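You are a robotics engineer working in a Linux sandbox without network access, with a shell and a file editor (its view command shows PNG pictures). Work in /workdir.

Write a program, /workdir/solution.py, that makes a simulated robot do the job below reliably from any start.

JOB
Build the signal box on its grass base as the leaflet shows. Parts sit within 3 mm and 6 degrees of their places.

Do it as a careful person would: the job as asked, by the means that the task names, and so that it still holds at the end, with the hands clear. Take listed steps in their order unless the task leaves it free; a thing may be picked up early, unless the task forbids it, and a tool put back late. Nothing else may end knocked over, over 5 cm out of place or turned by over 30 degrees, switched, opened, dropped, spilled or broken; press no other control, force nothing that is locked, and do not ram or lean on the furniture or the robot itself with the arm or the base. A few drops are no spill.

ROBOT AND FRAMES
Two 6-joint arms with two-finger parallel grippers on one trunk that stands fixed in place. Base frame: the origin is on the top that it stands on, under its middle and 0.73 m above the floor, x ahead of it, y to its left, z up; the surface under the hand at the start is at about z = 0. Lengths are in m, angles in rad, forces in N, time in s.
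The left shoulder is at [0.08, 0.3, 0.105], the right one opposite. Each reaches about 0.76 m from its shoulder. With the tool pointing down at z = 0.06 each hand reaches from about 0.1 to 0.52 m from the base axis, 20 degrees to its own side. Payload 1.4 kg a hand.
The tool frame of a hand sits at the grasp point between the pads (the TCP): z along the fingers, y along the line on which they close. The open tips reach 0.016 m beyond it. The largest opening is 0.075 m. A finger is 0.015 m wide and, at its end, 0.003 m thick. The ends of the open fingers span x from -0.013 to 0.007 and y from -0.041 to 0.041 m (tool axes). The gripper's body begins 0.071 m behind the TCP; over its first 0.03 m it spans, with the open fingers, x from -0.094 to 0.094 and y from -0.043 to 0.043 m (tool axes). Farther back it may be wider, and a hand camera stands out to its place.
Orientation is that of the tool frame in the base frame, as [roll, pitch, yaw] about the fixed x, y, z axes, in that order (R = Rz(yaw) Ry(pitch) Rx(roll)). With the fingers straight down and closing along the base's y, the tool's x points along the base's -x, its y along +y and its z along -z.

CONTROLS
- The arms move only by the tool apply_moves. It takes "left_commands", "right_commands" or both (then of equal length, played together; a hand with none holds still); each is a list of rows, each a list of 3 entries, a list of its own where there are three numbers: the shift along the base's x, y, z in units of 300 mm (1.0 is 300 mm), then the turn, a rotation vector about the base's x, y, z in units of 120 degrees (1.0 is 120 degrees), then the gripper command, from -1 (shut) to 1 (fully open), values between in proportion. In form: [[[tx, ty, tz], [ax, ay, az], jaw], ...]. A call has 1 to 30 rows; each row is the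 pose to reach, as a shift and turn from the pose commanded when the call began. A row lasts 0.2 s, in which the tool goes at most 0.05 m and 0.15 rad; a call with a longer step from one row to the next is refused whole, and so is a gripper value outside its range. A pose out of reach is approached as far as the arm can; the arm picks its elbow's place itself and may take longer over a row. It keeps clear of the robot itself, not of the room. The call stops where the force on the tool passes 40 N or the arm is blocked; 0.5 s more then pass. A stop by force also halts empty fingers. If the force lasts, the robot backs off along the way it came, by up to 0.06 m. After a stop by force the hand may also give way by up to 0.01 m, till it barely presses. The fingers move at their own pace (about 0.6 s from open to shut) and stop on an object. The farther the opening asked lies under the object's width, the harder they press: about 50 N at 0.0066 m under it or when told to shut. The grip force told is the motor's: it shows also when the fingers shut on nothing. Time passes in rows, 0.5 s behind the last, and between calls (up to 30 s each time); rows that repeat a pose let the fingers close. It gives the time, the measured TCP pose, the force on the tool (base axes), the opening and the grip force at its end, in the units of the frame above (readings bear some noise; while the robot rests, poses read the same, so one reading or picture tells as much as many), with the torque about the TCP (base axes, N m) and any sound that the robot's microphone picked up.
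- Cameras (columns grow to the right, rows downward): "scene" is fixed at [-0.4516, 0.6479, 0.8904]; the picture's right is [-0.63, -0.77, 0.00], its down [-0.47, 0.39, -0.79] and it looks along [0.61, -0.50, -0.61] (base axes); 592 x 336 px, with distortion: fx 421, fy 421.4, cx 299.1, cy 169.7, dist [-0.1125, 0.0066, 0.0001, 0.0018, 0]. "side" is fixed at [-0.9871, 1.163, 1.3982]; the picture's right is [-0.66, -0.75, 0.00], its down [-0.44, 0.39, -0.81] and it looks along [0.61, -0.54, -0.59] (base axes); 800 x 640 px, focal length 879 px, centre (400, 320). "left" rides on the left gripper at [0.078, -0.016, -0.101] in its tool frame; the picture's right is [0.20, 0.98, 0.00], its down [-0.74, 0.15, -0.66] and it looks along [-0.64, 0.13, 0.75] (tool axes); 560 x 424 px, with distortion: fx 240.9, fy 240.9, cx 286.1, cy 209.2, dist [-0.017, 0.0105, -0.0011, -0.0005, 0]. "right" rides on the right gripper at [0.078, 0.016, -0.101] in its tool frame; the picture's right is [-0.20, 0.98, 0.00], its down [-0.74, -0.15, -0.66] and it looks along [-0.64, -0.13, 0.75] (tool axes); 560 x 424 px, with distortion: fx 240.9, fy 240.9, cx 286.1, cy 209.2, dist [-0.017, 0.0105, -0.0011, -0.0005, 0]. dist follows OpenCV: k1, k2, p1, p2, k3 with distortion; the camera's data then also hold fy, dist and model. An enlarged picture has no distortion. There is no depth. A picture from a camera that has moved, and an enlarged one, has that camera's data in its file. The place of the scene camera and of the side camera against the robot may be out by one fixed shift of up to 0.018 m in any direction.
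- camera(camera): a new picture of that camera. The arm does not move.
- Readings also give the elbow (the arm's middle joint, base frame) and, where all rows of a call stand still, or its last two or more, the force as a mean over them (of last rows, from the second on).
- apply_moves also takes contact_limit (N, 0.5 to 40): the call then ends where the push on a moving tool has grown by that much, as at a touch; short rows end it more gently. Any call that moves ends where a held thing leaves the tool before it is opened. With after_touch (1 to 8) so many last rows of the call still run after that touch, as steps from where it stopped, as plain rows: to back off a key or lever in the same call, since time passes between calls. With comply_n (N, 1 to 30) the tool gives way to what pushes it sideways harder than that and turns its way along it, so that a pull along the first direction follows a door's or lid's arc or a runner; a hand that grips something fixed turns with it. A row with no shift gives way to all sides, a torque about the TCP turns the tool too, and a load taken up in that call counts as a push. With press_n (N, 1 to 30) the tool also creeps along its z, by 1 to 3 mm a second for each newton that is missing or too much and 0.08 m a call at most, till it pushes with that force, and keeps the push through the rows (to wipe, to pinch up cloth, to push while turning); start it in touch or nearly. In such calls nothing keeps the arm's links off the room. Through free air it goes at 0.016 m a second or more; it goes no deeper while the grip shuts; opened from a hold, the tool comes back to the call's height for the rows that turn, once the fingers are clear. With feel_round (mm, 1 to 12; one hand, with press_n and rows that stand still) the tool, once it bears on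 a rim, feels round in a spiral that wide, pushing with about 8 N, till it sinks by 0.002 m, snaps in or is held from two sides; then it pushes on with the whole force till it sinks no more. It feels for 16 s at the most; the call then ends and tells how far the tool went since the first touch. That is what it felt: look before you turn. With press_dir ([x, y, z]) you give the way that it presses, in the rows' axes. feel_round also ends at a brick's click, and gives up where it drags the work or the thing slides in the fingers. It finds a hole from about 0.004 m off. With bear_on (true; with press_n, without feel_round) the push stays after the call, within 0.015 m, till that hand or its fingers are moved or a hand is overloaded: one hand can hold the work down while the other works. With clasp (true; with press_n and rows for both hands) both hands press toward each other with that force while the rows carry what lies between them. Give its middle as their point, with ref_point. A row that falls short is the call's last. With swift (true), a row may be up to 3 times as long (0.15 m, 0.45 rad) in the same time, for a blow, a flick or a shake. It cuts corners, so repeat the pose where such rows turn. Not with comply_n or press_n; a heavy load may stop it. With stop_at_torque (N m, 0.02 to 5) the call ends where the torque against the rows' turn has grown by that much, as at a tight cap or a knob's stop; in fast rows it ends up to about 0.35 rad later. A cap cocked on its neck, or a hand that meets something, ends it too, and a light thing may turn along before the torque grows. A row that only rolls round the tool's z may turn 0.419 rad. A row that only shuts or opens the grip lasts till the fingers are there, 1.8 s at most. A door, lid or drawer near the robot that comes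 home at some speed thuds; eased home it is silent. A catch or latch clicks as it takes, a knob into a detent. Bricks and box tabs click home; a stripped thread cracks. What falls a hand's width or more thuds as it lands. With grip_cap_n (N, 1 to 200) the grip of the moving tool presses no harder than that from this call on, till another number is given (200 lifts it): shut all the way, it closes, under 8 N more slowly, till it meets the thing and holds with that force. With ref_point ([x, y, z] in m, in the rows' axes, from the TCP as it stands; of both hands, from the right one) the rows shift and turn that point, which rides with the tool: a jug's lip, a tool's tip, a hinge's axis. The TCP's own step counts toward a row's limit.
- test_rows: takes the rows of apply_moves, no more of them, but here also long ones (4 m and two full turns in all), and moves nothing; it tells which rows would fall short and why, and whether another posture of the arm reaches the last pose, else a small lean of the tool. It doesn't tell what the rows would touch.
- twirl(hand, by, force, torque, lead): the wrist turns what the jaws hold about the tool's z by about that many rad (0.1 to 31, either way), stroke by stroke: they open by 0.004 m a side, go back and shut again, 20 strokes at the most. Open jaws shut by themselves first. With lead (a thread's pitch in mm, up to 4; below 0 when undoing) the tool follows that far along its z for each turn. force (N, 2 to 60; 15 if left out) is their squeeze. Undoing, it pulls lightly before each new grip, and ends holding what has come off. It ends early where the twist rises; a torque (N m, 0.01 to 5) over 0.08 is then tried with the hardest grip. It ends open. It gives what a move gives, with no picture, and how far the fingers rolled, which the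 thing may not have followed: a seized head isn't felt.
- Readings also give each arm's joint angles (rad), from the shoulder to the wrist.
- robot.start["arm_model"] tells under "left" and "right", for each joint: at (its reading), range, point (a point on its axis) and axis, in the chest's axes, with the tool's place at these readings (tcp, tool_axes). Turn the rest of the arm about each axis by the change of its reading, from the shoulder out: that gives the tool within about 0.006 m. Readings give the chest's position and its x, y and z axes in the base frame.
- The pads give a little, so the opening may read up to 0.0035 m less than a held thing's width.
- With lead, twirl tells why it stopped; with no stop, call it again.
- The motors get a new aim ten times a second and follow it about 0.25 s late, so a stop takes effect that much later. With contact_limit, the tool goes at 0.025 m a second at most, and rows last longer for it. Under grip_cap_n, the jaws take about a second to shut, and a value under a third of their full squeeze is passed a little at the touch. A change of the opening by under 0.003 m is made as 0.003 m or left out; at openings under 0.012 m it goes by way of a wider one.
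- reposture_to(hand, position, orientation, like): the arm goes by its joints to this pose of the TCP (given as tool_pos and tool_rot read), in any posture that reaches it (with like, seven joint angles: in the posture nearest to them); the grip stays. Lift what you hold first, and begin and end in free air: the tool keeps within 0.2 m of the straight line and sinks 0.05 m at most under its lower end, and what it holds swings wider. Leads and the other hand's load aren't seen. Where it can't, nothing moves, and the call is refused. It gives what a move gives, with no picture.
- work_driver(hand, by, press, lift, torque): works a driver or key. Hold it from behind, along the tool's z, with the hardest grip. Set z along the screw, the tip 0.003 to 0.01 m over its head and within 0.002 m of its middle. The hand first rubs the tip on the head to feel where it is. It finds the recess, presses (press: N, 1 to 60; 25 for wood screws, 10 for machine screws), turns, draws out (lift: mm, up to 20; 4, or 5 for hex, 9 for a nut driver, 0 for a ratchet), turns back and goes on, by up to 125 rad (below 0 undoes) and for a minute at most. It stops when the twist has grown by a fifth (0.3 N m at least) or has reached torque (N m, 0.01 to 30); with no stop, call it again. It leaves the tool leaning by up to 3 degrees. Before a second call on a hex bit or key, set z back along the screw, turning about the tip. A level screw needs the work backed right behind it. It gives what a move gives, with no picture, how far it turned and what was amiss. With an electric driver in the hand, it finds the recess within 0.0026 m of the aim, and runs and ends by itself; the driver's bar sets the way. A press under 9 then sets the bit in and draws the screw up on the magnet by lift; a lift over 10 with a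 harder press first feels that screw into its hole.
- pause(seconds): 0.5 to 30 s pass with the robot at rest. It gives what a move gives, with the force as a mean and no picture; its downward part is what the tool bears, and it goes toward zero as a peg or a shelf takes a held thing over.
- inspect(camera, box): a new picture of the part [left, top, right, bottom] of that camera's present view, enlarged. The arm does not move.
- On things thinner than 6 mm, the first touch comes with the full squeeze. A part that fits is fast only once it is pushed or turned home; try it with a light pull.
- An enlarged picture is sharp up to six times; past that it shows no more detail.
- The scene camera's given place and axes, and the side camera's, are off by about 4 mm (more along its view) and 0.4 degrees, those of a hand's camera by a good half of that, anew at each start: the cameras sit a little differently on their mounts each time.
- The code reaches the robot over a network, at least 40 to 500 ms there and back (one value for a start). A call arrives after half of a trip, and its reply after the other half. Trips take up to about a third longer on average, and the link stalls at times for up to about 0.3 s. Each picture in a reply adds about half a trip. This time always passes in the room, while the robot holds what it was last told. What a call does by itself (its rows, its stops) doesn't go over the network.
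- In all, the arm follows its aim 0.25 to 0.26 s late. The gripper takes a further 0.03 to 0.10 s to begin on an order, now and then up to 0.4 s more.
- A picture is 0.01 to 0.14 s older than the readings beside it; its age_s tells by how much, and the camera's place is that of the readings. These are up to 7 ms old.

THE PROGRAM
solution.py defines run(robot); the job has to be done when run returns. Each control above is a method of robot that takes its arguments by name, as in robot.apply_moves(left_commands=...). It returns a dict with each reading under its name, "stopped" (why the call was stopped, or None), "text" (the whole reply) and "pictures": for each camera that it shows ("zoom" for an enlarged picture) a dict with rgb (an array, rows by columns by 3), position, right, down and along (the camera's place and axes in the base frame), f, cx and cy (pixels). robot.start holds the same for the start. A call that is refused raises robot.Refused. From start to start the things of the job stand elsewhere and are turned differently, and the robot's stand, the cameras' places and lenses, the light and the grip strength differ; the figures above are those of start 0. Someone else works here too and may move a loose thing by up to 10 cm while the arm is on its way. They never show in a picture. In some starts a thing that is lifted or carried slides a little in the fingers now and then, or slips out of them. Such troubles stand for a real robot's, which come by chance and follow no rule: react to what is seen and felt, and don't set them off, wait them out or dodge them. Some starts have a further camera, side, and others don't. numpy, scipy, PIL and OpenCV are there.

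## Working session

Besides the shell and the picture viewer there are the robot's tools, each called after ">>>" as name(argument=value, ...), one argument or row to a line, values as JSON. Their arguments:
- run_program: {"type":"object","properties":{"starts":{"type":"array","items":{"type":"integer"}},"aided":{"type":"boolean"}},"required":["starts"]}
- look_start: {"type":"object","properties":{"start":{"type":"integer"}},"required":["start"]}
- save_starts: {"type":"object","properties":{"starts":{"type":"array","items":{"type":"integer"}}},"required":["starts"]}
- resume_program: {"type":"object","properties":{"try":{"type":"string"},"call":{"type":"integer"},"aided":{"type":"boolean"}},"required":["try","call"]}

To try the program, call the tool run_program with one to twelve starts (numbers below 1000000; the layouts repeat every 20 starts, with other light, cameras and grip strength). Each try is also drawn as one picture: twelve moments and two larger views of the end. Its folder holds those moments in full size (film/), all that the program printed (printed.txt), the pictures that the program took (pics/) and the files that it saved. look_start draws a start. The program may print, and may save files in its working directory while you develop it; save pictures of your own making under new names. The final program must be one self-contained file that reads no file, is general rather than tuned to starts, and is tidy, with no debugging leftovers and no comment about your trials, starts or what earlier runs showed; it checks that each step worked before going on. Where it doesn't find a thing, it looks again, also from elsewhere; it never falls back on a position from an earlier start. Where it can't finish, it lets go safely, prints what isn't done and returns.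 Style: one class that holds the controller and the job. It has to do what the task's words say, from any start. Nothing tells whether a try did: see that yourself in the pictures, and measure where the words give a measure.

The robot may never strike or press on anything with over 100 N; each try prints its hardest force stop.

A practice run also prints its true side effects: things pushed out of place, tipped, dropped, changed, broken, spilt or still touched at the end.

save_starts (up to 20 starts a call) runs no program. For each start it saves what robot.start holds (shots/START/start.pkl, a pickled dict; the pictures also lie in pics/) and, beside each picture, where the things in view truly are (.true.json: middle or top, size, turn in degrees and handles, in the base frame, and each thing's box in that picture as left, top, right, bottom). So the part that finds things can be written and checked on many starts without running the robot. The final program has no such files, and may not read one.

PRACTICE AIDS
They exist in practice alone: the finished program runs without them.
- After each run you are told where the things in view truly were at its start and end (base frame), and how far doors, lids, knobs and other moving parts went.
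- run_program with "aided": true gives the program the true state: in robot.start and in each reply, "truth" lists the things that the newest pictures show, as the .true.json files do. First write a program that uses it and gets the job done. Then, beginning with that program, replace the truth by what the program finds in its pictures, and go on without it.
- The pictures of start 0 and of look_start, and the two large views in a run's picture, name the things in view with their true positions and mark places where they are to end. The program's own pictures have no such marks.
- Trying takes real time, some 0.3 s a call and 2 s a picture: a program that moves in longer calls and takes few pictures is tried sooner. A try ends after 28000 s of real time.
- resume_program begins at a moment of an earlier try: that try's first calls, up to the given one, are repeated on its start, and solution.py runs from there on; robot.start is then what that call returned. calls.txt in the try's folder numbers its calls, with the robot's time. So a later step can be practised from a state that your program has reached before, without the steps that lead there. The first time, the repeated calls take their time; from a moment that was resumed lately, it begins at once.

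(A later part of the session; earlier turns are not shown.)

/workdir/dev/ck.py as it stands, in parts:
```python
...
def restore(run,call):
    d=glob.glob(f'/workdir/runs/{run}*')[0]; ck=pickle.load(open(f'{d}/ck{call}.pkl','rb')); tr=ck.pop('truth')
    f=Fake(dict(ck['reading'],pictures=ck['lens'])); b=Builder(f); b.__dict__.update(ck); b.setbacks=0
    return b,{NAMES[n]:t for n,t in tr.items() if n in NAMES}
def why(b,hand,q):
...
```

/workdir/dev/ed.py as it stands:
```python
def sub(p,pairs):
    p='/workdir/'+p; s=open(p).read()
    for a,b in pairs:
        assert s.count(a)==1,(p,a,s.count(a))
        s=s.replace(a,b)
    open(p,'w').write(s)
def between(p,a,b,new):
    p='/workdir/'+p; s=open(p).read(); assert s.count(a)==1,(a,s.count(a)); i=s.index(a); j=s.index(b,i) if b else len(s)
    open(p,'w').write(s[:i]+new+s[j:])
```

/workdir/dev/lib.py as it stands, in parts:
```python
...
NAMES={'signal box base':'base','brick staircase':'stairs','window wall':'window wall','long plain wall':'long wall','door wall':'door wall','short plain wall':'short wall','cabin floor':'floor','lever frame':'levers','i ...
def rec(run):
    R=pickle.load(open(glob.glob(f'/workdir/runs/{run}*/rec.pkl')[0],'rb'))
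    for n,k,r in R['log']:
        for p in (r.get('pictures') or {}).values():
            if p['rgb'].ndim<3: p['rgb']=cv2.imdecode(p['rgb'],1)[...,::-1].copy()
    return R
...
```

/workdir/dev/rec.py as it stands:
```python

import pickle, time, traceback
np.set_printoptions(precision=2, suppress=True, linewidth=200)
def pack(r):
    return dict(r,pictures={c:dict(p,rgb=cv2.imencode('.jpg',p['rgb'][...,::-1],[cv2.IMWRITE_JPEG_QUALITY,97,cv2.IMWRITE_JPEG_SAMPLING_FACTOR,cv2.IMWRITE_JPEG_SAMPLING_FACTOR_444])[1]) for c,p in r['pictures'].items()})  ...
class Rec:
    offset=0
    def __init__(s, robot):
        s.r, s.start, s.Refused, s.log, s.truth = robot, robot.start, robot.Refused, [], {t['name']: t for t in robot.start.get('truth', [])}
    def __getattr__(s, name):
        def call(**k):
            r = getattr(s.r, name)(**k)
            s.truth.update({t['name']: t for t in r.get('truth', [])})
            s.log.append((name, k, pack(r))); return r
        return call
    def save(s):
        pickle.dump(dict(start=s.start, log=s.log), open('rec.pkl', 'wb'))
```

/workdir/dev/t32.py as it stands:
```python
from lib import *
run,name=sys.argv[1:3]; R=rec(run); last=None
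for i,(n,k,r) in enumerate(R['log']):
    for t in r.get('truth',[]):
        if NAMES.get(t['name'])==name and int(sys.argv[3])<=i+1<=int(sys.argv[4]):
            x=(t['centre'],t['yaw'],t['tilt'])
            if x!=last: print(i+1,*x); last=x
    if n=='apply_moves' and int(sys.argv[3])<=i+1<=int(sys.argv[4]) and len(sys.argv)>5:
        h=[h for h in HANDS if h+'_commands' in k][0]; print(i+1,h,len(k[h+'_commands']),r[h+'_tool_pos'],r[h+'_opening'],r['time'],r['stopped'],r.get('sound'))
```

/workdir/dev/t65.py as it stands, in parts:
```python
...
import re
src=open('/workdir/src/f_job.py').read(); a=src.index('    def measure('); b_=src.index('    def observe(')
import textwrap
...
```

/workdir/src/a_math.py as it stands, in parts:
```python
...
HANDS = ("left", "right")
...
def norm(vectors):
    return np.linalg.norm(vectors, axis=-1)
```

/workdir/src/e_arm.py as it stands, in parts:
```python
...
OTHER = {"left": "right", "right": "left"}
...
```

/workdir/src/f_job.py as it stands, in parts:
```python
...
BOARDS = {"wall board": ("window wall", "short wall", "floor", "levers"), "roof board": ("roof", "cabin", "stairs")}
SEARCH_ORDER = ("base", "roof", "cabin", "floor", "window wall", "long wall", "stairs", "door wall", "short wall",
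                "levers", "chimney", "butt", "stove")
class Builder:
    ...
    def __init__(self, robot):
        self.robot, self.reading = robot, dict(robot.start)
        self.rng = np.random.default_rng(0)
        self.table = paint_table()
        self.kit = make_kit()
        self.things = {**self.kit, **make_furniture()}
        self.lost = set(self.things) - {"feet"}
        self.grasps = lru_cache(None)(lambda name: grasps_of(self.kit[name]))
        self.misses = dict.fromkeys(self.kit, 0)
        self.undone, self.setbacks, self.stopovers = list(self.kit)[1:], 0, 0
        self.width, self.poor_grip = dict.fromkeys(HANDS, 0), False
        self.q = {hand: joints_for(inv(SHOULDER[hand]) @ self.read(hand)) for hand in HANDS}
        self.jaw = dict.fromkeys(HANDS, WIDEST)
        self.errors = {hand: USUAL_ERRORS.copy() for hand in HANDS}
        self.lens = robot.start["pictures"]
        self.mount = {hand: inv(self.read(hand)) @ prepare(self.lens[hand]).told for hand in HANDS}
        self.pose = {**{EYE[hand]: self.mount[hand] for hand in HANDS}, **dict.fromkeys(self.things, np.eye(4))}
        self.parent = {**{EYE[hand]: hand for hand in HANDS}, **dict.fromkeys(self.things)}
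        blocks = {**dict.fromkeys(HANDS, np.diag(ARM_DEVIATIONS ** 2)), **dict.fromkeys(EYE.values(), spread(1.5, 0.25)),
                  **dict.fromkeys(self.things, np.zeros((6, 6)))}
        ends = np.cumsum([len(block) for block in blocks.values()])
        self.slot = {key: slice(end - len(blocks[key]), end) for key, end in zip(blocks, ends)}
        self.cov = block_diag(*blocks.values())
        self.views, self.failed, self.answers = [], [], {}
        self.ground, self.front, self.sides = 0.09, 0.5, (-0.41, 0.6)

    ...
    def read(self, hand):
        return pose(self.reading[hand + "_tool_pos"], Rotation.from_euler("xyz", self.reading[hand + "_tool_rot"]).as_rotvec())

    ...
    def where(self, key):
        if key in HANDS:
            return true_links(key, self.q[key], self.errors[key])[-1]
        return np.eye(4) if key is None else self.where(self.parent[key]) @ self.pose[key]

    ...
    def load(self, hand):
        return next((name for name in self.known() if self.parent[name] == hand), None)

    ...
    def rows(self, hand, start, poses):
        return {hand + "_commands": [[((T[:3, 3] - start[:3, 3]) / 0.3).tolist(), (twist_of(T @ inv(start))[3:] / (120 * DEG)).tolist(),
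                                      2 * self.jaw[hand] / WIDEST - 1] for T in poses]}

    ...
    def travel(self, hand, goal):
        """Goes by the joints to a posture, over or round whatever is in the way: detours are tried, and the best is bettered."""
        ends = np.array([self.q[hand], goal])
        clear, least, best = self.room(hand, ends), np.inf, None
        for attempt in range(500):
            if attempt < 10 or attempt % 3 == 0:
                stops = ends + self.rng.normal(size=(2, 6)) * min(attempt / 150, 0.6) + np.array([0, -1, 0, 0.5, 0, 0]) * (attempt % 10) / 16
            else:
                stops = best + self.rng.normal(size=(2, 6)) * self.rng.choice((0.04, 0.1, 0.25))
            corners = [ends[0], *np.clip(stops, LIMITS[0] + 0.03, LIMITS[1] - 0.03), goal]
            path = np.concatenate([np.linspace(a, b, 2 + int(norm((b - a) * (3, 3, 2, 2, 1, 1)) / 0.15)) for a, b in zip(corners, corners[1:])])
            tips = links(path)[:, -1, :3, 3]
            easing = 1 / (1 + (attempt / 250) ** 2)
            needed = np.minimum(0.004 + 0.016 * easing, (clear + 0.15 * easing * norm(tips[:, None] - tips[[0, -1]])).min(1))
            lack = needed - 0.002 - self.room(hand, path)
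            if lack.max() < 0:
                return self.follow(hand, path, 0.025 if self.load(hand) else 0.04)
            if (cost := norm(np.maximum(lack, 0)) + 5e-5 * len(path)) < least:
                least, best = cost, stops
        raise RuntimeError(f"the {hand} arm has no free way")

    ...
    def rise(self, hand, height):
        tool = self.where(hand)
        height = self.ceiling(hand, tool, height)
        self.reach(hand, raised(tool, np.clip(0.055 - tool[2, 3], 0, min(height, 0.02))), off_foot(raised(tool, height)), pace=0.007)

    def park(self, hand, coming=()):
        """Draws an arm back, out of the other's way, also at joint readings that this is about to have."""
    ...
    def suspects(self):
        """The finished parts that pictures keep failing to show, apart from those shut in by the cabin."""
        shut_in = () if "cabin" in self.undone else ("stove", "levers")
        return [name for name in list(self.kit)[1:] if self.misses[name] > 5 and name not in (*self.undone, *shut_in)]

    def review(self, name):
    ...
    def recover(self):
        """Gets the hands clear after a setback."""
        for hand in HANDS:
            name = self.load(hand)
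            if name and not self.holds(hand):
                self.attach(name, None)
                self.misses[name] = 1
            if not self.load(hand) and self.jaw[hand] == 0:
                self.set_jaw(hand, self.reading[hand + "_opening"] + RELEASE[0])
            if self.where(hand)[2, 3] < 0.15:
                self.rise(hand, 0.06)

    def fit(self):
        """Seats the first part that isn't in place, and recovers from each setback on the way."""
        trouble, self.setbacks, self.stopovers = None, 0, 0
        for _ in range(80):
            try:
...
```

>>> run_program(
  starts=[258,242,244,249,252,257],
  aided=true,
)

```text
start 258: the program ran to its end; ended at 1601 s after 815 calls; force stops 0; side effects: none; picture: runs/042_start258/film.png
truly, at the start (base frame, m): signal box base middle [0.239, 0.122, 0.035], turned -180.0 degrees; brick staircase middle [0.401, -0.244, 0.047], turned -89.0 degrees; window wall middle [0.389, 0.487, 0.035], turned -90.0 degrees; long plain wall middle [0.442, 0.487, 0.035], turned -90.0 degrees; door wall middle [0.414, 0.393, 0.035], turned 0.0 degrees; short plain wall middle [0.414, 0.343, 0.035], turned 0.0 degrees; cabin floor middle [0.262, 0.477, 0.025], turned -87.0 degrees; lever frame middle [0.312, 0.357, 0.023], turned -96.0 degrees; iron stove middle [0.132, 0.392, 0.017], turned -22.0 degrees; glazed cabin middle [0.405, -0.114, 0.03], turned -92.0 degrees; slate roof middle [0.271, -0.119, 0.028], turned -31.0 degrees; brick chimney middle [0.451, -0.207, 0.027], turned 61.0 degrees; water butt middle [0.107, -0.093, 0.013], turned -15.0 degrees; signal box roof board middle [0.33, -0.157, 0.013], turned -89.0 degrees; signal box wall board middle [0.334, 0.435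, 0.013], turned -90.0 degrees; green plug middle [0.264, 0.904, 0.007], turned -90.0 degrees
truly, at the end (base frame, m): signal box base middle [0.239, 0.122, 0.035], turned -180.0 degrees; brick staircase middle [0.16, 0.131, 0.055], turned 180.0 degrees; window wall middle [0.24, 0.153, 0.043], turned -180.0 degrees; long plain wall middle [0.239, 0.091, 0.043], turned 180.0 degrees; door wall middle [0.294, 0.122, 0.043], turned -90.0 degrees; short plain wall middle [0.184, 0.122, 0.043], turned -90.0 degrees; cabin floor middle [0.24, 0.122, 0.082], turned 180.0 degrees; iron stove middle [0.204, 0.109, 0.095], turned -107.0 degrees; glazed cabin middle [0.24, 0.123, 0.096], turned 180.0 degrees; slate roof middle [0.24, 0.123, 0.133], turned 180.0 degrees; brick chimney middle [0.204, 0.123, 0.158], turned 180.0 degrees; water butt middle [0.32, 0.144, 0.029], turned 136.0 degrees; signal box wall board middle [0.334, 0.435, 0.013], turned -90.0 degrees; signal box roof board middle [0.33, -0.157, 0.013], turned -89.0 degrees; signal box leaflet middle [0.611, 0.206, 0.133], turned -90.0 degrees
cpu 245 OK (1.6, 0, 0, 'stove') ['the window wall has slipped out of the fingers', 'the roof has slipped out of the fingers']

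start 242: the program ran to its end; ended at 1461 s after 931 calls; force stops 0; side effects: none; picture: runs/042_start242/film.png
truly, at the start (base frame, m): signal box base middle [0.341, -0.046, 0.035], turned -158.0 degrees; brick staircase middle [0.407, -0.415, 0.047], turned -90.0 degrees; window wall middle [0.389, 0.287, 0.035], turned -90.0 degrees; long plain wall middle [0.442, 0.287, 0.035], turned -90.0 degrees; door wall middle [0.414, 0.193, 0.035], turned 0.0 degrees; short plain wall middle [0.414, 0.143, 0.035], turned 0.0 degrees; cabin floor middle [0.262, 0.277, 0.025], turned -87.0 degrees; lever frame middle [0.312, 0.157, 0.023], turned -96.0 degrees; iron stove middle [0.159, 0.229, 0.017], turned 96.0 degrees; glazed cabin middle [0.415, -0.246, 0.03], turned 167.0 degrees; slate roof middle [0.251, -0.262, 0.028], turned 16.0 degrees; brick chimney middle [0.435, -0.325, 0.027], turned -118.0 degrees; water butt middle [0.195, -0.391, 0.021], turned 115.0 degrees; signal box roof board middle [0.337, -0.327, 0.013], turned -90.0 degrees; signal box wall board middle [0.334, 0.235, 0.013], turned -90.0 degrees; signal box leaflet middle [0.618, -0.015, 0.133], turned -90.0 degrees
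truly, at the end (base frame, m): signal box base middle [0.341, -0.046, 0.035], turned -158.0 degrees; brick staircase middle [0.264, -0.067, 0.055], turned -159.0 degrees; window wall middle [0.33, -0.017, 0.043], turned 22.0 degrees; long plain wall middle [0.352, -0.075, 0.043], turned 22.0 degrees; door wall middle [0.392, -0.026, 0.043], turned -69.0 degrees; short plain wall middle [0.29, -0.067, 0.043], turned -68.0 degrees; cabin floor middle [0.341, -0.046, 0.082], turned -159.0 degrees; lever frame middle [0.343, -0.027, 0.093], turned 21.0 degrees; iron stove middle [0.312, -0.073, 0.095], turned 31.0 degrees; glazed cabin middle [0.341, -0.046, 0.096], turned -159.0 degrees; slate roof middle [0.341, -0.046, 0.133], turned -159.0 degrees; brick chimney middle [0.307, -0.059, 0.158], turned -159.0 degrees; water butt middle [0.409, 0.005, 0.029], turned -96.0 degrees; signal box roof board middle [0.337, -0.327, 0.013], turned -90.0 degrees; signal box wall board middle [0.334, 0.235, 0.013], turned -90.0 degrees
cpu 207 OK (1.1, 0, 0, 'stove') []

start 244: the program ran to its end; ended at 1898 s after 1334 calls; force stops 0; side effects: none; picture: runs/042_start244/film.png
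truly, at the start (base frame, m): signal box base middle [0.287, -0.056, 0.035], turned 10.0 degrees; brick staircase middle [0.375, -0.43, 0.047], turned -100.0 degrees; window wall middle [0.389, 0.287, 0.035], turned -90.0 degrees; long plain wall middle [0.442, 0.287, 0.035], turned -90.0 degrees; door wall middle [0.414, 0.193, 0.035], turned 0.0 degrees; short plain wall middle [0.414, 0.143, 0.035], turned 0.0 degrees; cabin floor middle [0.262, 0.277, 0.025], turned -87.0 degrees; lever frame middle [0.312, 0.157, 0.023], turned -96.0 degrees; iron stove middle [0.161, 0.18, 0.017], turned 177.0 degrees; glazed cabin middle [0.394, -0.343, 0.03], turned -161.0 degrees; slate roof middle [0.246, -0.248, 0.028], turned -172.0 degrees; brick chimney middle [0.398, -0.24, 0.027], turned -142.0 degrees; water butt middle [0.181, -0.417, 0.021], turned -14.0 degrees; signal box roof board middle [0.321, -0.331, 0.013], turned -100.0 degrees; signal box wall board middle [0.334, 0.235, 0.013], turned -90.0 degrees; signal box leaflet middle [0.622, -0.043, 0.133], turned -90.0 degrees
truly, at the end (base frame, m): signal box base middle [0.288, -0.055, 0.035], turned 10.0 degrees; brick staircase middle [0.367, -0.052, 0.055], turned 10.0 degrees; window wall middle [0.293, -0.086, 0.043], turned 10.0 degrees; long plain wall middle [0.283, -0.025, 0.043], turned 10.0 degrees; cabin floor middle [0.287, -0.056, 0.082], turned 9.0 degrees; lever frame middle [0.283, -0.074, 0.093], turned 9.0 degrees; iron stove middle [0.321, -0.036, 0.095], turned 159.0 degrees; glazed cabin middle [0.287, -0.056, 0.096], turned 9.0 degrees; slate roof middle [0.286, -0.055, 0.133], turned 9.0 degrees; brick chimney middle [0.322, -0.05, 0.158], turned -171.0 degrees; water butt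 middle [0.21, -0.091, 0.029], turned -86.0 degrees; signal box roof board middle [0.321, -0.331, 0.013], turned -100.0 degrees; signal box wall board middle [0.334, 0.235, 0.013], turned -90.0 degrees; signal box leaflet middle [0.622, -0.043, 0.133], turned -90.0 degrees; yellow plug middle [0.348, 0.698, 0.007], turned -90.0 degrees
cpu 252 OK (2.2, 0, 0, 'stairs') ['the butt is not where it was']

start 249: the program ran to its end; ended at 1726 s after 789 calls; force stops 0; side effects: none; picture: runs/042_start249/film.png
truly, at the start (base frame, m): signal box base middle [0.315, 0.061, 0.035], turned -170.0 degrees; brick staircase middle [0.404, -0.303, 0.047], turned -90.0 degrees; window wall middle [0.385, 0.395, 0.035], turned -88.0 degrees; long plain wall middle [0.438, 0.396, 0.035], turned -88.0 degrees; door wall middle [0.413, 0.302, 0.035], turned 2.0 degrees; short plain wall middle [0.415, 0.252, 0.035], turned 2.0 degrees; cabin floor middle [0.259, 0.381, 0.025], turned -85.0 degrees; lever frame middle [0.313, 0.262, 0.023], turned -94.0 degrees; iron stove middle [0.235, 0.258, 0.025], turned -88.0 degrees; glazed cabin middle [0.409, -0.173, 0.03], turned -93.0 degrees; slate roof middle [0.279, -0.205, 0.028], turned 6.0 degrees; brick chimney middle [0.353, -0.374, 0.007], turned -47.0 degrees; water butt middle [0.256, -0.329, 0.021], turned 88.0 degrees; signal box wall board middle [0.332, 0.341, 0.013], turned -88.0 degrees; signal box roof board middle [0.334, -0.215, 0.013], turned -90.0 degrees; signal box leaflet middle [0.613, 0.058, 0.133], turned -88.0 degrees
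truly, at the end (base frame, m): signal box base middle [0.316, 0.062, 0.035], turned -170.0 degrees; brick staircase middle [0.237, 0.056, 0.055], turned -170.0 degrees; window wall middle [0.31, 0.092, 0.043], turned -169.0 degrees; long plain wall middle [0.321, 0.031, 0.043], turned 10.0 degrees; short plain wall middle [0.262, 0.052, 0.043], turned -80.0 degrees; cabin floor middle [0.316, 0.062, 0.082], turned -169.0 degrees; lever frame middle [0.32, 0.08, 0.093], turned 11.0 degrees; iron stove middle [0.283, 0.041, 0.095], turned 48.0 degrees; glazed cabin middle [0.316, 0.062, 0.096], turned -169.0 degrees; slate roof middle [0.317, 0.063, 0.133], turned -169.0 degrees; brick chimney middle [0.281, 0.056, 0.158], turned 101.0 degrees; water butt middle [0.393, 0.098, 0.029], turned 170.0 degrees; signal box wall board middle [0.332, 0.341, 0.013], turned -88.0 degrees; signal box roof board middle [0.334, -0.215, 0.013], turned -90.0 degrees; signal box leaflet middle [0.613, 0.058, 0.133], turned -88.0 degrees
cpu 259 OK (1.5, 0, 0, 'stairs') ['the long wall has slipped out of the fingers', 'the cabin has slipped out of the fingers', 'the chimney has slipped out of the fingers', 'the fingers were held up on their way down to the chimney']

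start 252: the program ran to its end; ended at 1676 s after 720 calls; force stops 0; side effects: none; picture: runs/042_start252/film.png
truly, at the start (base frame, m): signal box base middle [0.24, -0.044, 0.035], turned -134.0 degrees; brick staircase middle [0.404, -0.403, 0.047], turned -90.0 degrees; window wall middle [0.39, 0.284, 0.035], turned -95.0 degrees; long plain wall middle [0.442, 0.279, 0.035], turned -95.0 degrees; door wall middle [0.406, 0.188, 0.035], turned -5.0 degrees; short plain wall middle [0.401, 0.138, 0.035], turned -5.0 degrees; cabin floor middle [0.262, 0.286, 0.025], turned -92.0 degrees; lever frame middle [0.301, 0.161, 0.023], turned -101.0 degrees; iron stove middle [0.223, 0.167, 0.025], turned -95.0 degrees; glazed cabin middle [0.406, -0.242, 0.03], turned -5.0 degrees; slate roof middle [0.262, -0.275, 0.028], turned -86.0 degrees; brick chimney middle [0.395, -0.369, 0.027], turned 83.0 degrees; water butt middle [0.168, -0.468, 0.01], turned -22.0 degrees; signal box wall board middle [0.33, 0.237, 0.013], turned -95.0 degrees; signal box roof board middle [0.334, -0.315, 0.013], turned -90.0 degrees; signal box leaflet middle [0.624, -0.02, 0.133], turned -93.0 degrees
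truly, at the end (base frame, m): signal box base middle [0.3, -0.032, 0.035], turned -134.0 degrees; brick staircase middle [0.239, -0.083, 0.055], turned -134.0 degrees; window wall middle [0.277, -0.011, 0.043], turned 46.0 degrees; long plain wall middle [0.323, -0.053, 0.043], turned -134.0 degrees; door wall middle [0.338, 0.008, 0.043], turned -44.0 degrees; short plain wall middle [0.262, -0.072, 0.043], turned -44.0 degrees; cabin floor middle [0.301, -0.032, 0.082], turned -134.0 degrees; lever frame middle [0.294, -0.015, 0.093], turned -134.0 degrees; iron stove middle [0.287, -0.068, 0.095], turned -127.0 degrees; glazed cabin middle [0.3, -0.032, 0.096], turned -134.0 degrees; slate roof middle [0.3, -0.032, 0.133], turned -134.0 degrees; brick chimney middle [0.275, -0.058, 0.158], turned 46.0 degrees; water butt middle [0.341, 0.043, 0.029], turned 4.0 degrees; signal box roof board middle [0.334, -0.315, 0.013], turned -90.0 degrees; signal box wall board middle [0.33, 0.237, 0.013], turned -95.0 degrees; yellow plug middle [0.348, 0.698, 0.007], turned -90.0 degrees
cpu 297 OK (2.0, 0, 0, 'stove') ['the base is not where it was', 'the butt is not where it was']

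start 257: the program ran to its end; ended at 1621 s after 640 calls; force stops 0; side effects: none; picture: runs/042_start257/film.png
truly, at the start (base frame, m): signal box base middle [0.369, 0.175, 0.035], turned 178.0 degrees; brick staircase middle [0.41, -0.202, 0.047], turned -89.0 degrees; window wall middle [0.389, 0.49, 0.035], turned -93.0 degrees; long plain wall middle [0.442, 0.488, 0.035], turned -93.0 degrees; door wall middle [0.41, 0.395, 0.035], turned -3.0 degrees; short plain wall middle [0.408, 0.345, 0.035], turned -3.0 degrees; cabin floor middle [0.262, 0.486, 0.025], turned -90.0 degrees; lever frame middle [0.306, 0.364, 0.023], turned -99.0 degrees; iron stove middle [0.228, 0.366, 0.025], turned -93.0 degrees; glazed cabin middle [0.416, -0.003, 0.03], turned -7.0 degrees; slate roof middle [0.261, -0.135, 0.028], turned -109.0 degrees; brick chimney middle [0.425, -0.259, 0.007], turned -159.0 degrees; water butt middle [0.228, -0.29, 0.013], turned 170.0 degrees; signal box wall board middle [0.332, 0.441, 0.013], turned -93.0 degrees; signal box roof board middle [0.338, -0.115, 0.013], turned -89.0 degrees; signal box leaflet middle [0.622, 0.143, 0.133], turned -87.0 degrees
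truly, at the end (base frame, m): signal box base middle [0.369, 0.175, 0.035], turned 178.0 degrees; brick staircase middle [0.29, 0.187, 0.055], turned 178.0 degrees; window wall middle [0.37, 0.206, 0.043], turned 178.0 degrees; long plain wall middle [0.368, 0.143, 0.043], turned 178.0 degrees; door wall middle [0.424, 0.172, 0.043], turned -92.0 degrees; short plain wall middle [0.314, 0.177, 0.043], turned -92.0 degrees; cabin floor middle [0.369, 0.174, 0.082], turned 178.0 degrees; lever frame middle [0.378, 0.19, 0.093], turned 177.0 degrees; iron stove middle [0.333, 0.161, 0.095], turned -66.0 degrees; glazed cabin middle [0.369, 0.174, 0.096], turned 178.0 degrees; slate roof middle [0.37, 0.174, 0.133], turned 178.0 degrees; brick chimney middle [0.334, 0.175, 0.158], turned 88.0 degrees; water butt middle [0.452, 0.194, 0.029], turned 123.0 degrees; signal box wall board middle [0.332, 0.441, 0.013], turned -93.0 degrees; signal box roof board middle [0.338, -0.115, 0.013], turned -89.0 degrees
cpu 305 OK (1.8, 1, 0, 'levers') ['the right arm has no free way', 'the chimney has slipped out of the fingers']
```

```bash
cd /workdir; for r in 244 252 257; do echo == $r; grep -B4 -A6 '!!' runs/042_start$r/log.txt | grep -v "study\|settle" | cut -c1-130 | head -26; done; grep -h "> fit" runs/042_start244/log.txt | tr '\n' ' '; grep -c review runs/042*/log.txt
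```

```text
== 244
96 plan butt right cost 0.3 seat [-1. -1. 24.] dir [0. 0. -1.] w 0.0194 2.1s
96 > pick butt
103 obs r zoom butt(MISS)
103 !! the butt is not where it was
103 > recover
104 > refind butt
117 search butt 0.83 [5. 0. 5. 4. 1.]
117 > seek
== 252
110 plan butt right cost 18.0 spot [-1. -11. 13.] dir [0. 0.97 0.26] w 0.0194 3.6s
110 > put butt
113 obs r wide base(MISS) butt short floor stove cabin
114 obs r zoom base(MISS) butt short stove cabin
114 !! the base is not where it was
114 > recover
115 > refind base
128 search base 0.93 [-10. 1. -0. 1. 0.]
128 > seek
--
243 > plan butt
243 plan butt left cost 0.4 seat [-1. 0. 24.] dir [0. 0. -1.] w 0.0194 0.5s
243 > pick butt
247 obs l zoom base butt(MISS)
247 !! the butt is not where it was
247 > recover
248 > plan butt
248 plan butt left cost 0.5 seat [1. -0. 24.] dir [0. 0. -1.] w 0.0194 0.5s
248 > pick butt
256 reach z 47.5 [-0.3 -0.5 1.] F [-0.5 1.3 0.2] op 33.0
== 257
221 > fit short wall
221 > plan short wall
221 plan short wall left cost 1.4 seat [3. 0. 51.] dir [-0.26 0. -0.97] w 0.005 1.1s
221 > pick short wall
221 !! the right arm has no free way
221 > recover
222 > plan short wall
222 plan short wall left cost 3.0 seat [13. 0. 52.] dir [0. 0. -1.] w 0.005 1.1s
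222 > pick short wall
232 reach z 65.2 [-0.8 -0.4 -0.5] F [1.1 1.2 0.6] op 19.2
--
584 reach z 20.0 [0.8 0.7 0.5] F [-1. -0.1 0.7] op 23.1
586 > plan chimney
586 plan chimney right cost 9.6 spot [1. 12. 12.] dir [-0. -0.99 0.13] w 0.014 2.2s
586 > put chimney
587 !! the chimney has slipped out of the fingers
587 > recover
589 > refind chimney
602 search chimney 0.78 [1. 0. 1. -37. -1.]
602 > seek
0 > fit butt 162 > fit stairs 196 > fit short wall 229 > fit long wall 268 > fit door wall 307 > fit window wall 348 > fit floor 382 > fit stove 1112 > fit levers 1158 > fit cabin 1198 > fit roof 1257 > fit chimney runs/042_start242/log.txt:0
runs/042_start244/log.txt:1
runs/042_start249/log.txt:0
runs/042_start252/log.txt:0
runs/042_start257/log.txt:0
runs/042_start258/log.txt:0
```

```bash
cd /workdir; grep -A12 '> review' runs/042_start244/log.txt | cut -c1-130; grep -B7 '> review' runs/042_start244/log.txt | cut -c1-130;  awk '/> fit stove/,/> fit levers/' runs/042_start244/log.txt | grep "plan s" | cut -c1-130; sed -n '/^2[0-2][0-9] /p' runs/042_start257/log.txt | grep -B8 '> fit short' | cut -c1-130; cd dev; python3 t32.py 042_start244 butt 0 130 | head -3; cat > t79.py <<'EOF'
from ck import *
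b,tr=restore('042_start257',221); print(b.q, b.where('right')[:3,3], why(b,'right',b.q['right']))
for i in range(3):
    t=time.time()
    try: b.park('right'); print('ok',time.time()-t)
    except RuntimeError as e: print(e,time.time()-t)
    b,tr=restore('042_start257',221); b.rng=np.random.default_rng(i+5)
EOF
python3 t79.py 2>&1 | tail -5
```

```text
1315 > review floor
1315 study [0.29 -0.05 0.08] 0.06
1322 study [0.29 -0.05 0.08] 0.06
1328 study [0.29 -0.05 0.08] 0.06
1332 > recover
1332 > recover
1334 END OK (2.2, 0, 0, 'stairs')
1306 rel Po Po [-0.6 -1.7 9.3] [-0.3 0.3 -0.2] err [1.8 0.4 1.] tilt 2
1308 settle 2 0.5
1309 reach z 165.4 [0.3 -0.6 2.9] F [0.9 1. 3.6] op 13.0
1310 obs l zoom floor(MISS) cabin roof chimney
1311 rel Po o [0.4 0.7 -0.3] [0.5 0.1 0.1] err [2.1 0.8 0.4] tilt 1
1314 obs l zoom floor(MISS) cabin roof chimney
1315 rel Po Po [0.7 0.6 -0.5] [0.2 -0.2 0.1] err [2.1 0.6 0.2] tilt 0
1315 > review floor
382 > plan stove
1066 plan stove left cost 2.2 seat [-0. 0. 24.] dir [0.13 -0. -0.99] w 0.015 6.9s
1077 > plan stove
1077 plan stove left cost 0.9 seat [-1. 0. 25.] dir [0.13 0.01 -0.99] w 0.015 0.0s
206 rel Pbo Pbo [-1.2 -0.6 70.6] [-0.3 0.3 0.] err [0.3 0.9 1.6] tilt 0
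209 settle 3 0.6
211 rel Pbo Pbo [-1.6 -0.5 9.4] [-0.3 0.3 -0.1] err [0.9 1. 1.4] tilt 0
214 settle 3 0.2
215 reach z 72.4 [-1. -0.1 4.] F [-1.5 0.7 0.9] op 21.3 stopped in row 8 (left hand): the force
217 rel Pbo Pbo [0.2 0.1 1.4] [-0. 0.2 -0.1] err [0.7 0.3 1.4] tilt 0
221 rel Pbo Pbo [0.6 -0.2 0.8] [0.1 -0.1 -0.1] err [0.9 0. 0.8] tilt 0
221 > fit short wall
1 [0.181, -0.417, 0.021] -14.0 0
102 [0.228, -0.389, 0.021] -26.0 0
{'left': array([-0.29, -0.12,  1.7 ,  1.53, -0.12, -1.86]), 'right': array([ 1.52,  0.21,  1.41,  0.67, -0.59,  1.04])} [0.14 0.19 0.17] mast:30 other:36 feet:50
the right arm has no free way 5.8181304931640625
the right arm has no free way 6.357922792434692
ok 2.771092414855957
```

```bash
cd /workdir; python3 - <<'EOF'
import sys; sys.path.insert(0,'dev')
from ed import *
sub('src/f_job.py',[
('''        """The finished parts that pictures keep failing to show, apart from those shut in by the cabin."""
        shut_in = () if "cabin" in self.undone else ("stove", "levers")
        return [name for name in list(self.kit)[1:] if self.misses[name] > 5 and name not in (*self.undone, *shut_in)]
''','''        """The finished parts that pictures keep failing to show, apart from those that a later part shuts in."""
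        shut_in = [name for cover, names in COVERS.items() if cover not in self.undone for name in names]
        return [name for name in list(self.kit)[1:] if self.misses[name] > 5 and name not in self.undone + shut_in]
'''),
('''SEARCH_ORDER = (''','''COVERS = {"floor": ("short wall", "long wall", "door wall", "window wall"), "cabin": ("floor", "stove", "levers"), "roof": ("cabin",)}
SEARCH_ORDER = ('''),
('''        raise RuntimeError(f"the {hand} arm has no free way")''','''        self.in_way = OTHER[hand]
        raise RuntimeError(f"the {hand} arm has no free way")'''),
('''                self.rise(hand, 0.06)

    def fit(self):''','''                self.rise(hand, 0.06)
        hand, self.in_way = self.in_way, None
        if hand:
            self.park(hand)

    def fit(self):'''),
("self.width, self.poor_grip = dict.fromkeys(HANDS, 0), False","self.width, self.poor_grip, self.in_way = dict.fromkeys(HANDS, 0), False, None"),
])
EOF
cd dev; cat > t80.py <<'EOF'
from lib import *
import re
H=[]
for d in sorted(glob.glob('/workdir/runs/03[789]*')+glob.glob('/workdir/runs/04[02-9]*')):
    if not os.path.exists(d+'/rec.pkl'): continue
    R=pickle.load(open(d+'/rec.pkl','rb')); L=open(d+'/log.txt').read().split('\n'); log=R['log']; last=R['start']; tops={}
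    for i,(n,k,r) in enumerate(log):
        if n!='apply_moves': continue
        h=[h for h in HANDS if h+'_commands' in k][0]; rows=k[h+'_commands']
        if rows[0][2]==-1 and len(rows)>12 and last[h+'_gripper_force']>5:
            z=last[h+'_tool_pos'][2]+.3*np.array([x[0][2] for x in rows]); P=np.array([x[0] for x in rows])*.3
            if norm(P[-1])>.08: H.append((z.max(),norm(np.diff(P,axis=0)).sum()))
            tops[i+1]=z.max()
        last=r
    for l in L:
        m=re.match(r'(\d+) !! the (.*) has slipped',l)
        if m:
            c=int(m.group(1)); n,k,r=log[c-1]; h=[h for h in HANDS if h+'_commands' in k][0]
            t=[t for x in log[c-1:c+14] for t in x[2].get('truth',[]) if NAMES.get(t['name'])==m.group(2)][-1:]
            print(d[-3:],m.group(2),'rows',len(k[h+'_commands']),'z %.2f top %.2f'%(r[h+'_tool_pos'][2],tops.get(c,0)),(r['stopped'] or '')[:18],'thud' in r['text'],*[(x['centre'],x['tilt']) for x in t])
    del R,log
H=np.array(H); print(len(H),np.percentile(H,[25,50,75,90,97],axis=0).T)
EOF
python3 t80.py 2>&1 | tail -30
```

```text
201 stairs rows 26 z 0.14 top 0.16 stopped in row 9 ( False ([0.374, -0.215, 0.047], 0)
201 chimney rows 30 z 0.17 top 0.26 stopped in row 13  True ([0.469, -0.173, 0.019], 0)
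209 roof rows 24 z 0.20 top 0.25 stopped in row 11  True ([0.304, -0.124, 0.028], 0)
222 stove rows 25 z 0.17 top 0.17 stopped in row 15  True ([0.349, 0.073, 0.008], 90)
222 levers rows 30 z 0.09 top 0.11 stopped in row 18  False ([0.306, 0.129, 0.023], 0)
224 door wall rows 26 z 0.11 top 0.17 stopped in row 4 ( False ([0.417, 0.193, 0.035], 0)
224 window wall rows 30 z 0.13 top 0.13 stopped in row 13  False ([0.342, 0.277, 0.017], 85)
224 levers rows 30 z 0.09 top 0.13 stopped in row 8 ( False ([0.311, 0.156, 0.023], 0)
226 chimney rows 7 z 0.10 top 0.00 stopped in row 7 ( False ([0.27, -0.128, 0.015], 90)
228 stove rows 30 z 0.08 top 0.16 stopped in row 9 ( False ([0.2, 0.136, 0.016], 90)
221 roof rows 11 z 0.09 top 0.00 stopped in row 8 ( False ([0.249, -0.13, 0.028], 0)
237 roof rows 11 z 0.10 top 0.00 stopped in row 11  False ([0.3, -0.105, 0.028], 0)
249 long wall rows 30 z 0.16 top 0.18 stopped in row 8 ( False ([0.438, 0.394, 0.035], 0)
249 cabin rows 11 z 0.09 top 0.00 stopped in row 9 ( False ([0.41, -0.173, 0.03], 0)
249 chimney rows 30 z 0.10 top 0.10 stopped in row 30  False ([0.155, -0.33, 0.007], 90)
257 chimney rows 30 z 0.08 top 0.09 stopped in row 22  False ([0.351, -0.295, 0.007], 90)
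258 window wall rows 29 z 0.12 top 0.14 stopped in row 9 ( False ([0.382, 0.46, 0.04], 18)
258 roof rows 30 z 0.11 top 0.12 stopped in row 17  False ([0.26, -0.148, 0.028], 0)
460 [[0.16 0.17 0.22 0.27 0.36]
 [0.24 0.32 0.4  0.49 0.54]]
```

```bash
cd /workdir; ls; ls dev src; wc -l src/*; cat dev/mk.sh dev/mkdev.sh; cat dev/opts.py
```

```text
__pycache__
dev
lst.py
lst.txt
pics
runs
shots
solution.py
src
start0
dev:
base0.py
cal1.py
camfit.py
cf1.pkl
cf1.txt
cf2.pkl
cf2.txt
ck.py
col1.npy
col1.py
col2.pkl
col2.py
devtail.py
dv.py
e1.py
e2.py
e3.py
e4.py
e5.py
e50.py
e51.py
e52.py
e53.py
e54.py
e55.py
e56.py
e57.py
e6.py
ed.py
fake.py
feas.py
geo.py
gmm.py
kin.py
lib.py
mk.sh
mkdev.sh
mo.py
mont.py
o1.txt
o2.txt
opts.py
opts_drop.py
opts_main.bak
opts_main.py
p1.txt
p2.txt
par.sh
parts.py
pf2.py
pf3.py
pf4.py
pf_base.pkl
pf_butt.pkl
pf_cabin.pkl
pf_chimney.pkl
pf_floor.pkl
pf_levers.pkl
pf_roof.pkl
pf_stairs.pkl
pf_stove.pkl
pfit.py
rec.py
rect.py
rm.py
rp.py
shp.py
t1.py
t10.py
t11.py
t12.py
t13.py
t14.py
t15.py
t16.py
t17.py
t18.py
t19.py
t2.py
t20.py
t21.py
t22.py
t23.py
t24.py
t25.py
t26.py
t27.py
t28.py
t29.py
t3.py
t30.py
t31.py
t32.py
t33.py
t34.py
t35.py
t36.py
t37.py
t38.py
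t39.py
t4.py
t40.py
t41.py
t42.py
t43.py
t44.py
t45.py
t46.py
t47.py
t48.py
t49.py
t5.py
t50.py
t51.py
t52.py
t53.py
t54.py
t55.py
t56.py
t57.py
t58.py
t59.py
t6.py
t60.py
t61.py
t62.py
t63.py
t64.py
t65.py
t66.py
t7.py
t70.py
t71.py
t72.py
t73.py
t74.py
t75.py
t76.py
t77.py
t78.py
t79.py
t8.py
t80.py
t9.py
tail.py
tail1.py
upd.py
zfit.pkl

src:
a_math.py
b_col.py
b_geo.py
c_parts.py
d_vis.py
e_arm.py
f_job.py
    78 src/a_math.py
    39 src/b_col.py
   133 src/b_geo.py
   130 src/c_parts.py
   294 src/d_vis.py
   142 src/e_arm.py
  1020 src/f_job.py
  1836 total
#!/bin/bash
# usage: mk.sh tail.py  -> solution.py
cd /workdir; cat src/a_math.py src/b_col.py src/b_geo.py src/c_parts.py src/d_vis.py src/e_arm.py src/f_job.py $1 > solution.py; python3 -m py_compile solution.py && wc -l solution.py
#!/bin/bash
cd /workdir; cat dev/rec.py dev/opts.py dev/devtail.py > dev/tail.py; dev/mk.sh dev/tail.py
CHEAT=False; VERBOSE=True; RESUME=None; TRACE=('review','let_go','seek','recover','refind','pick','put','hand_over','fit','survey','plan')
def main(b): b.build()
```

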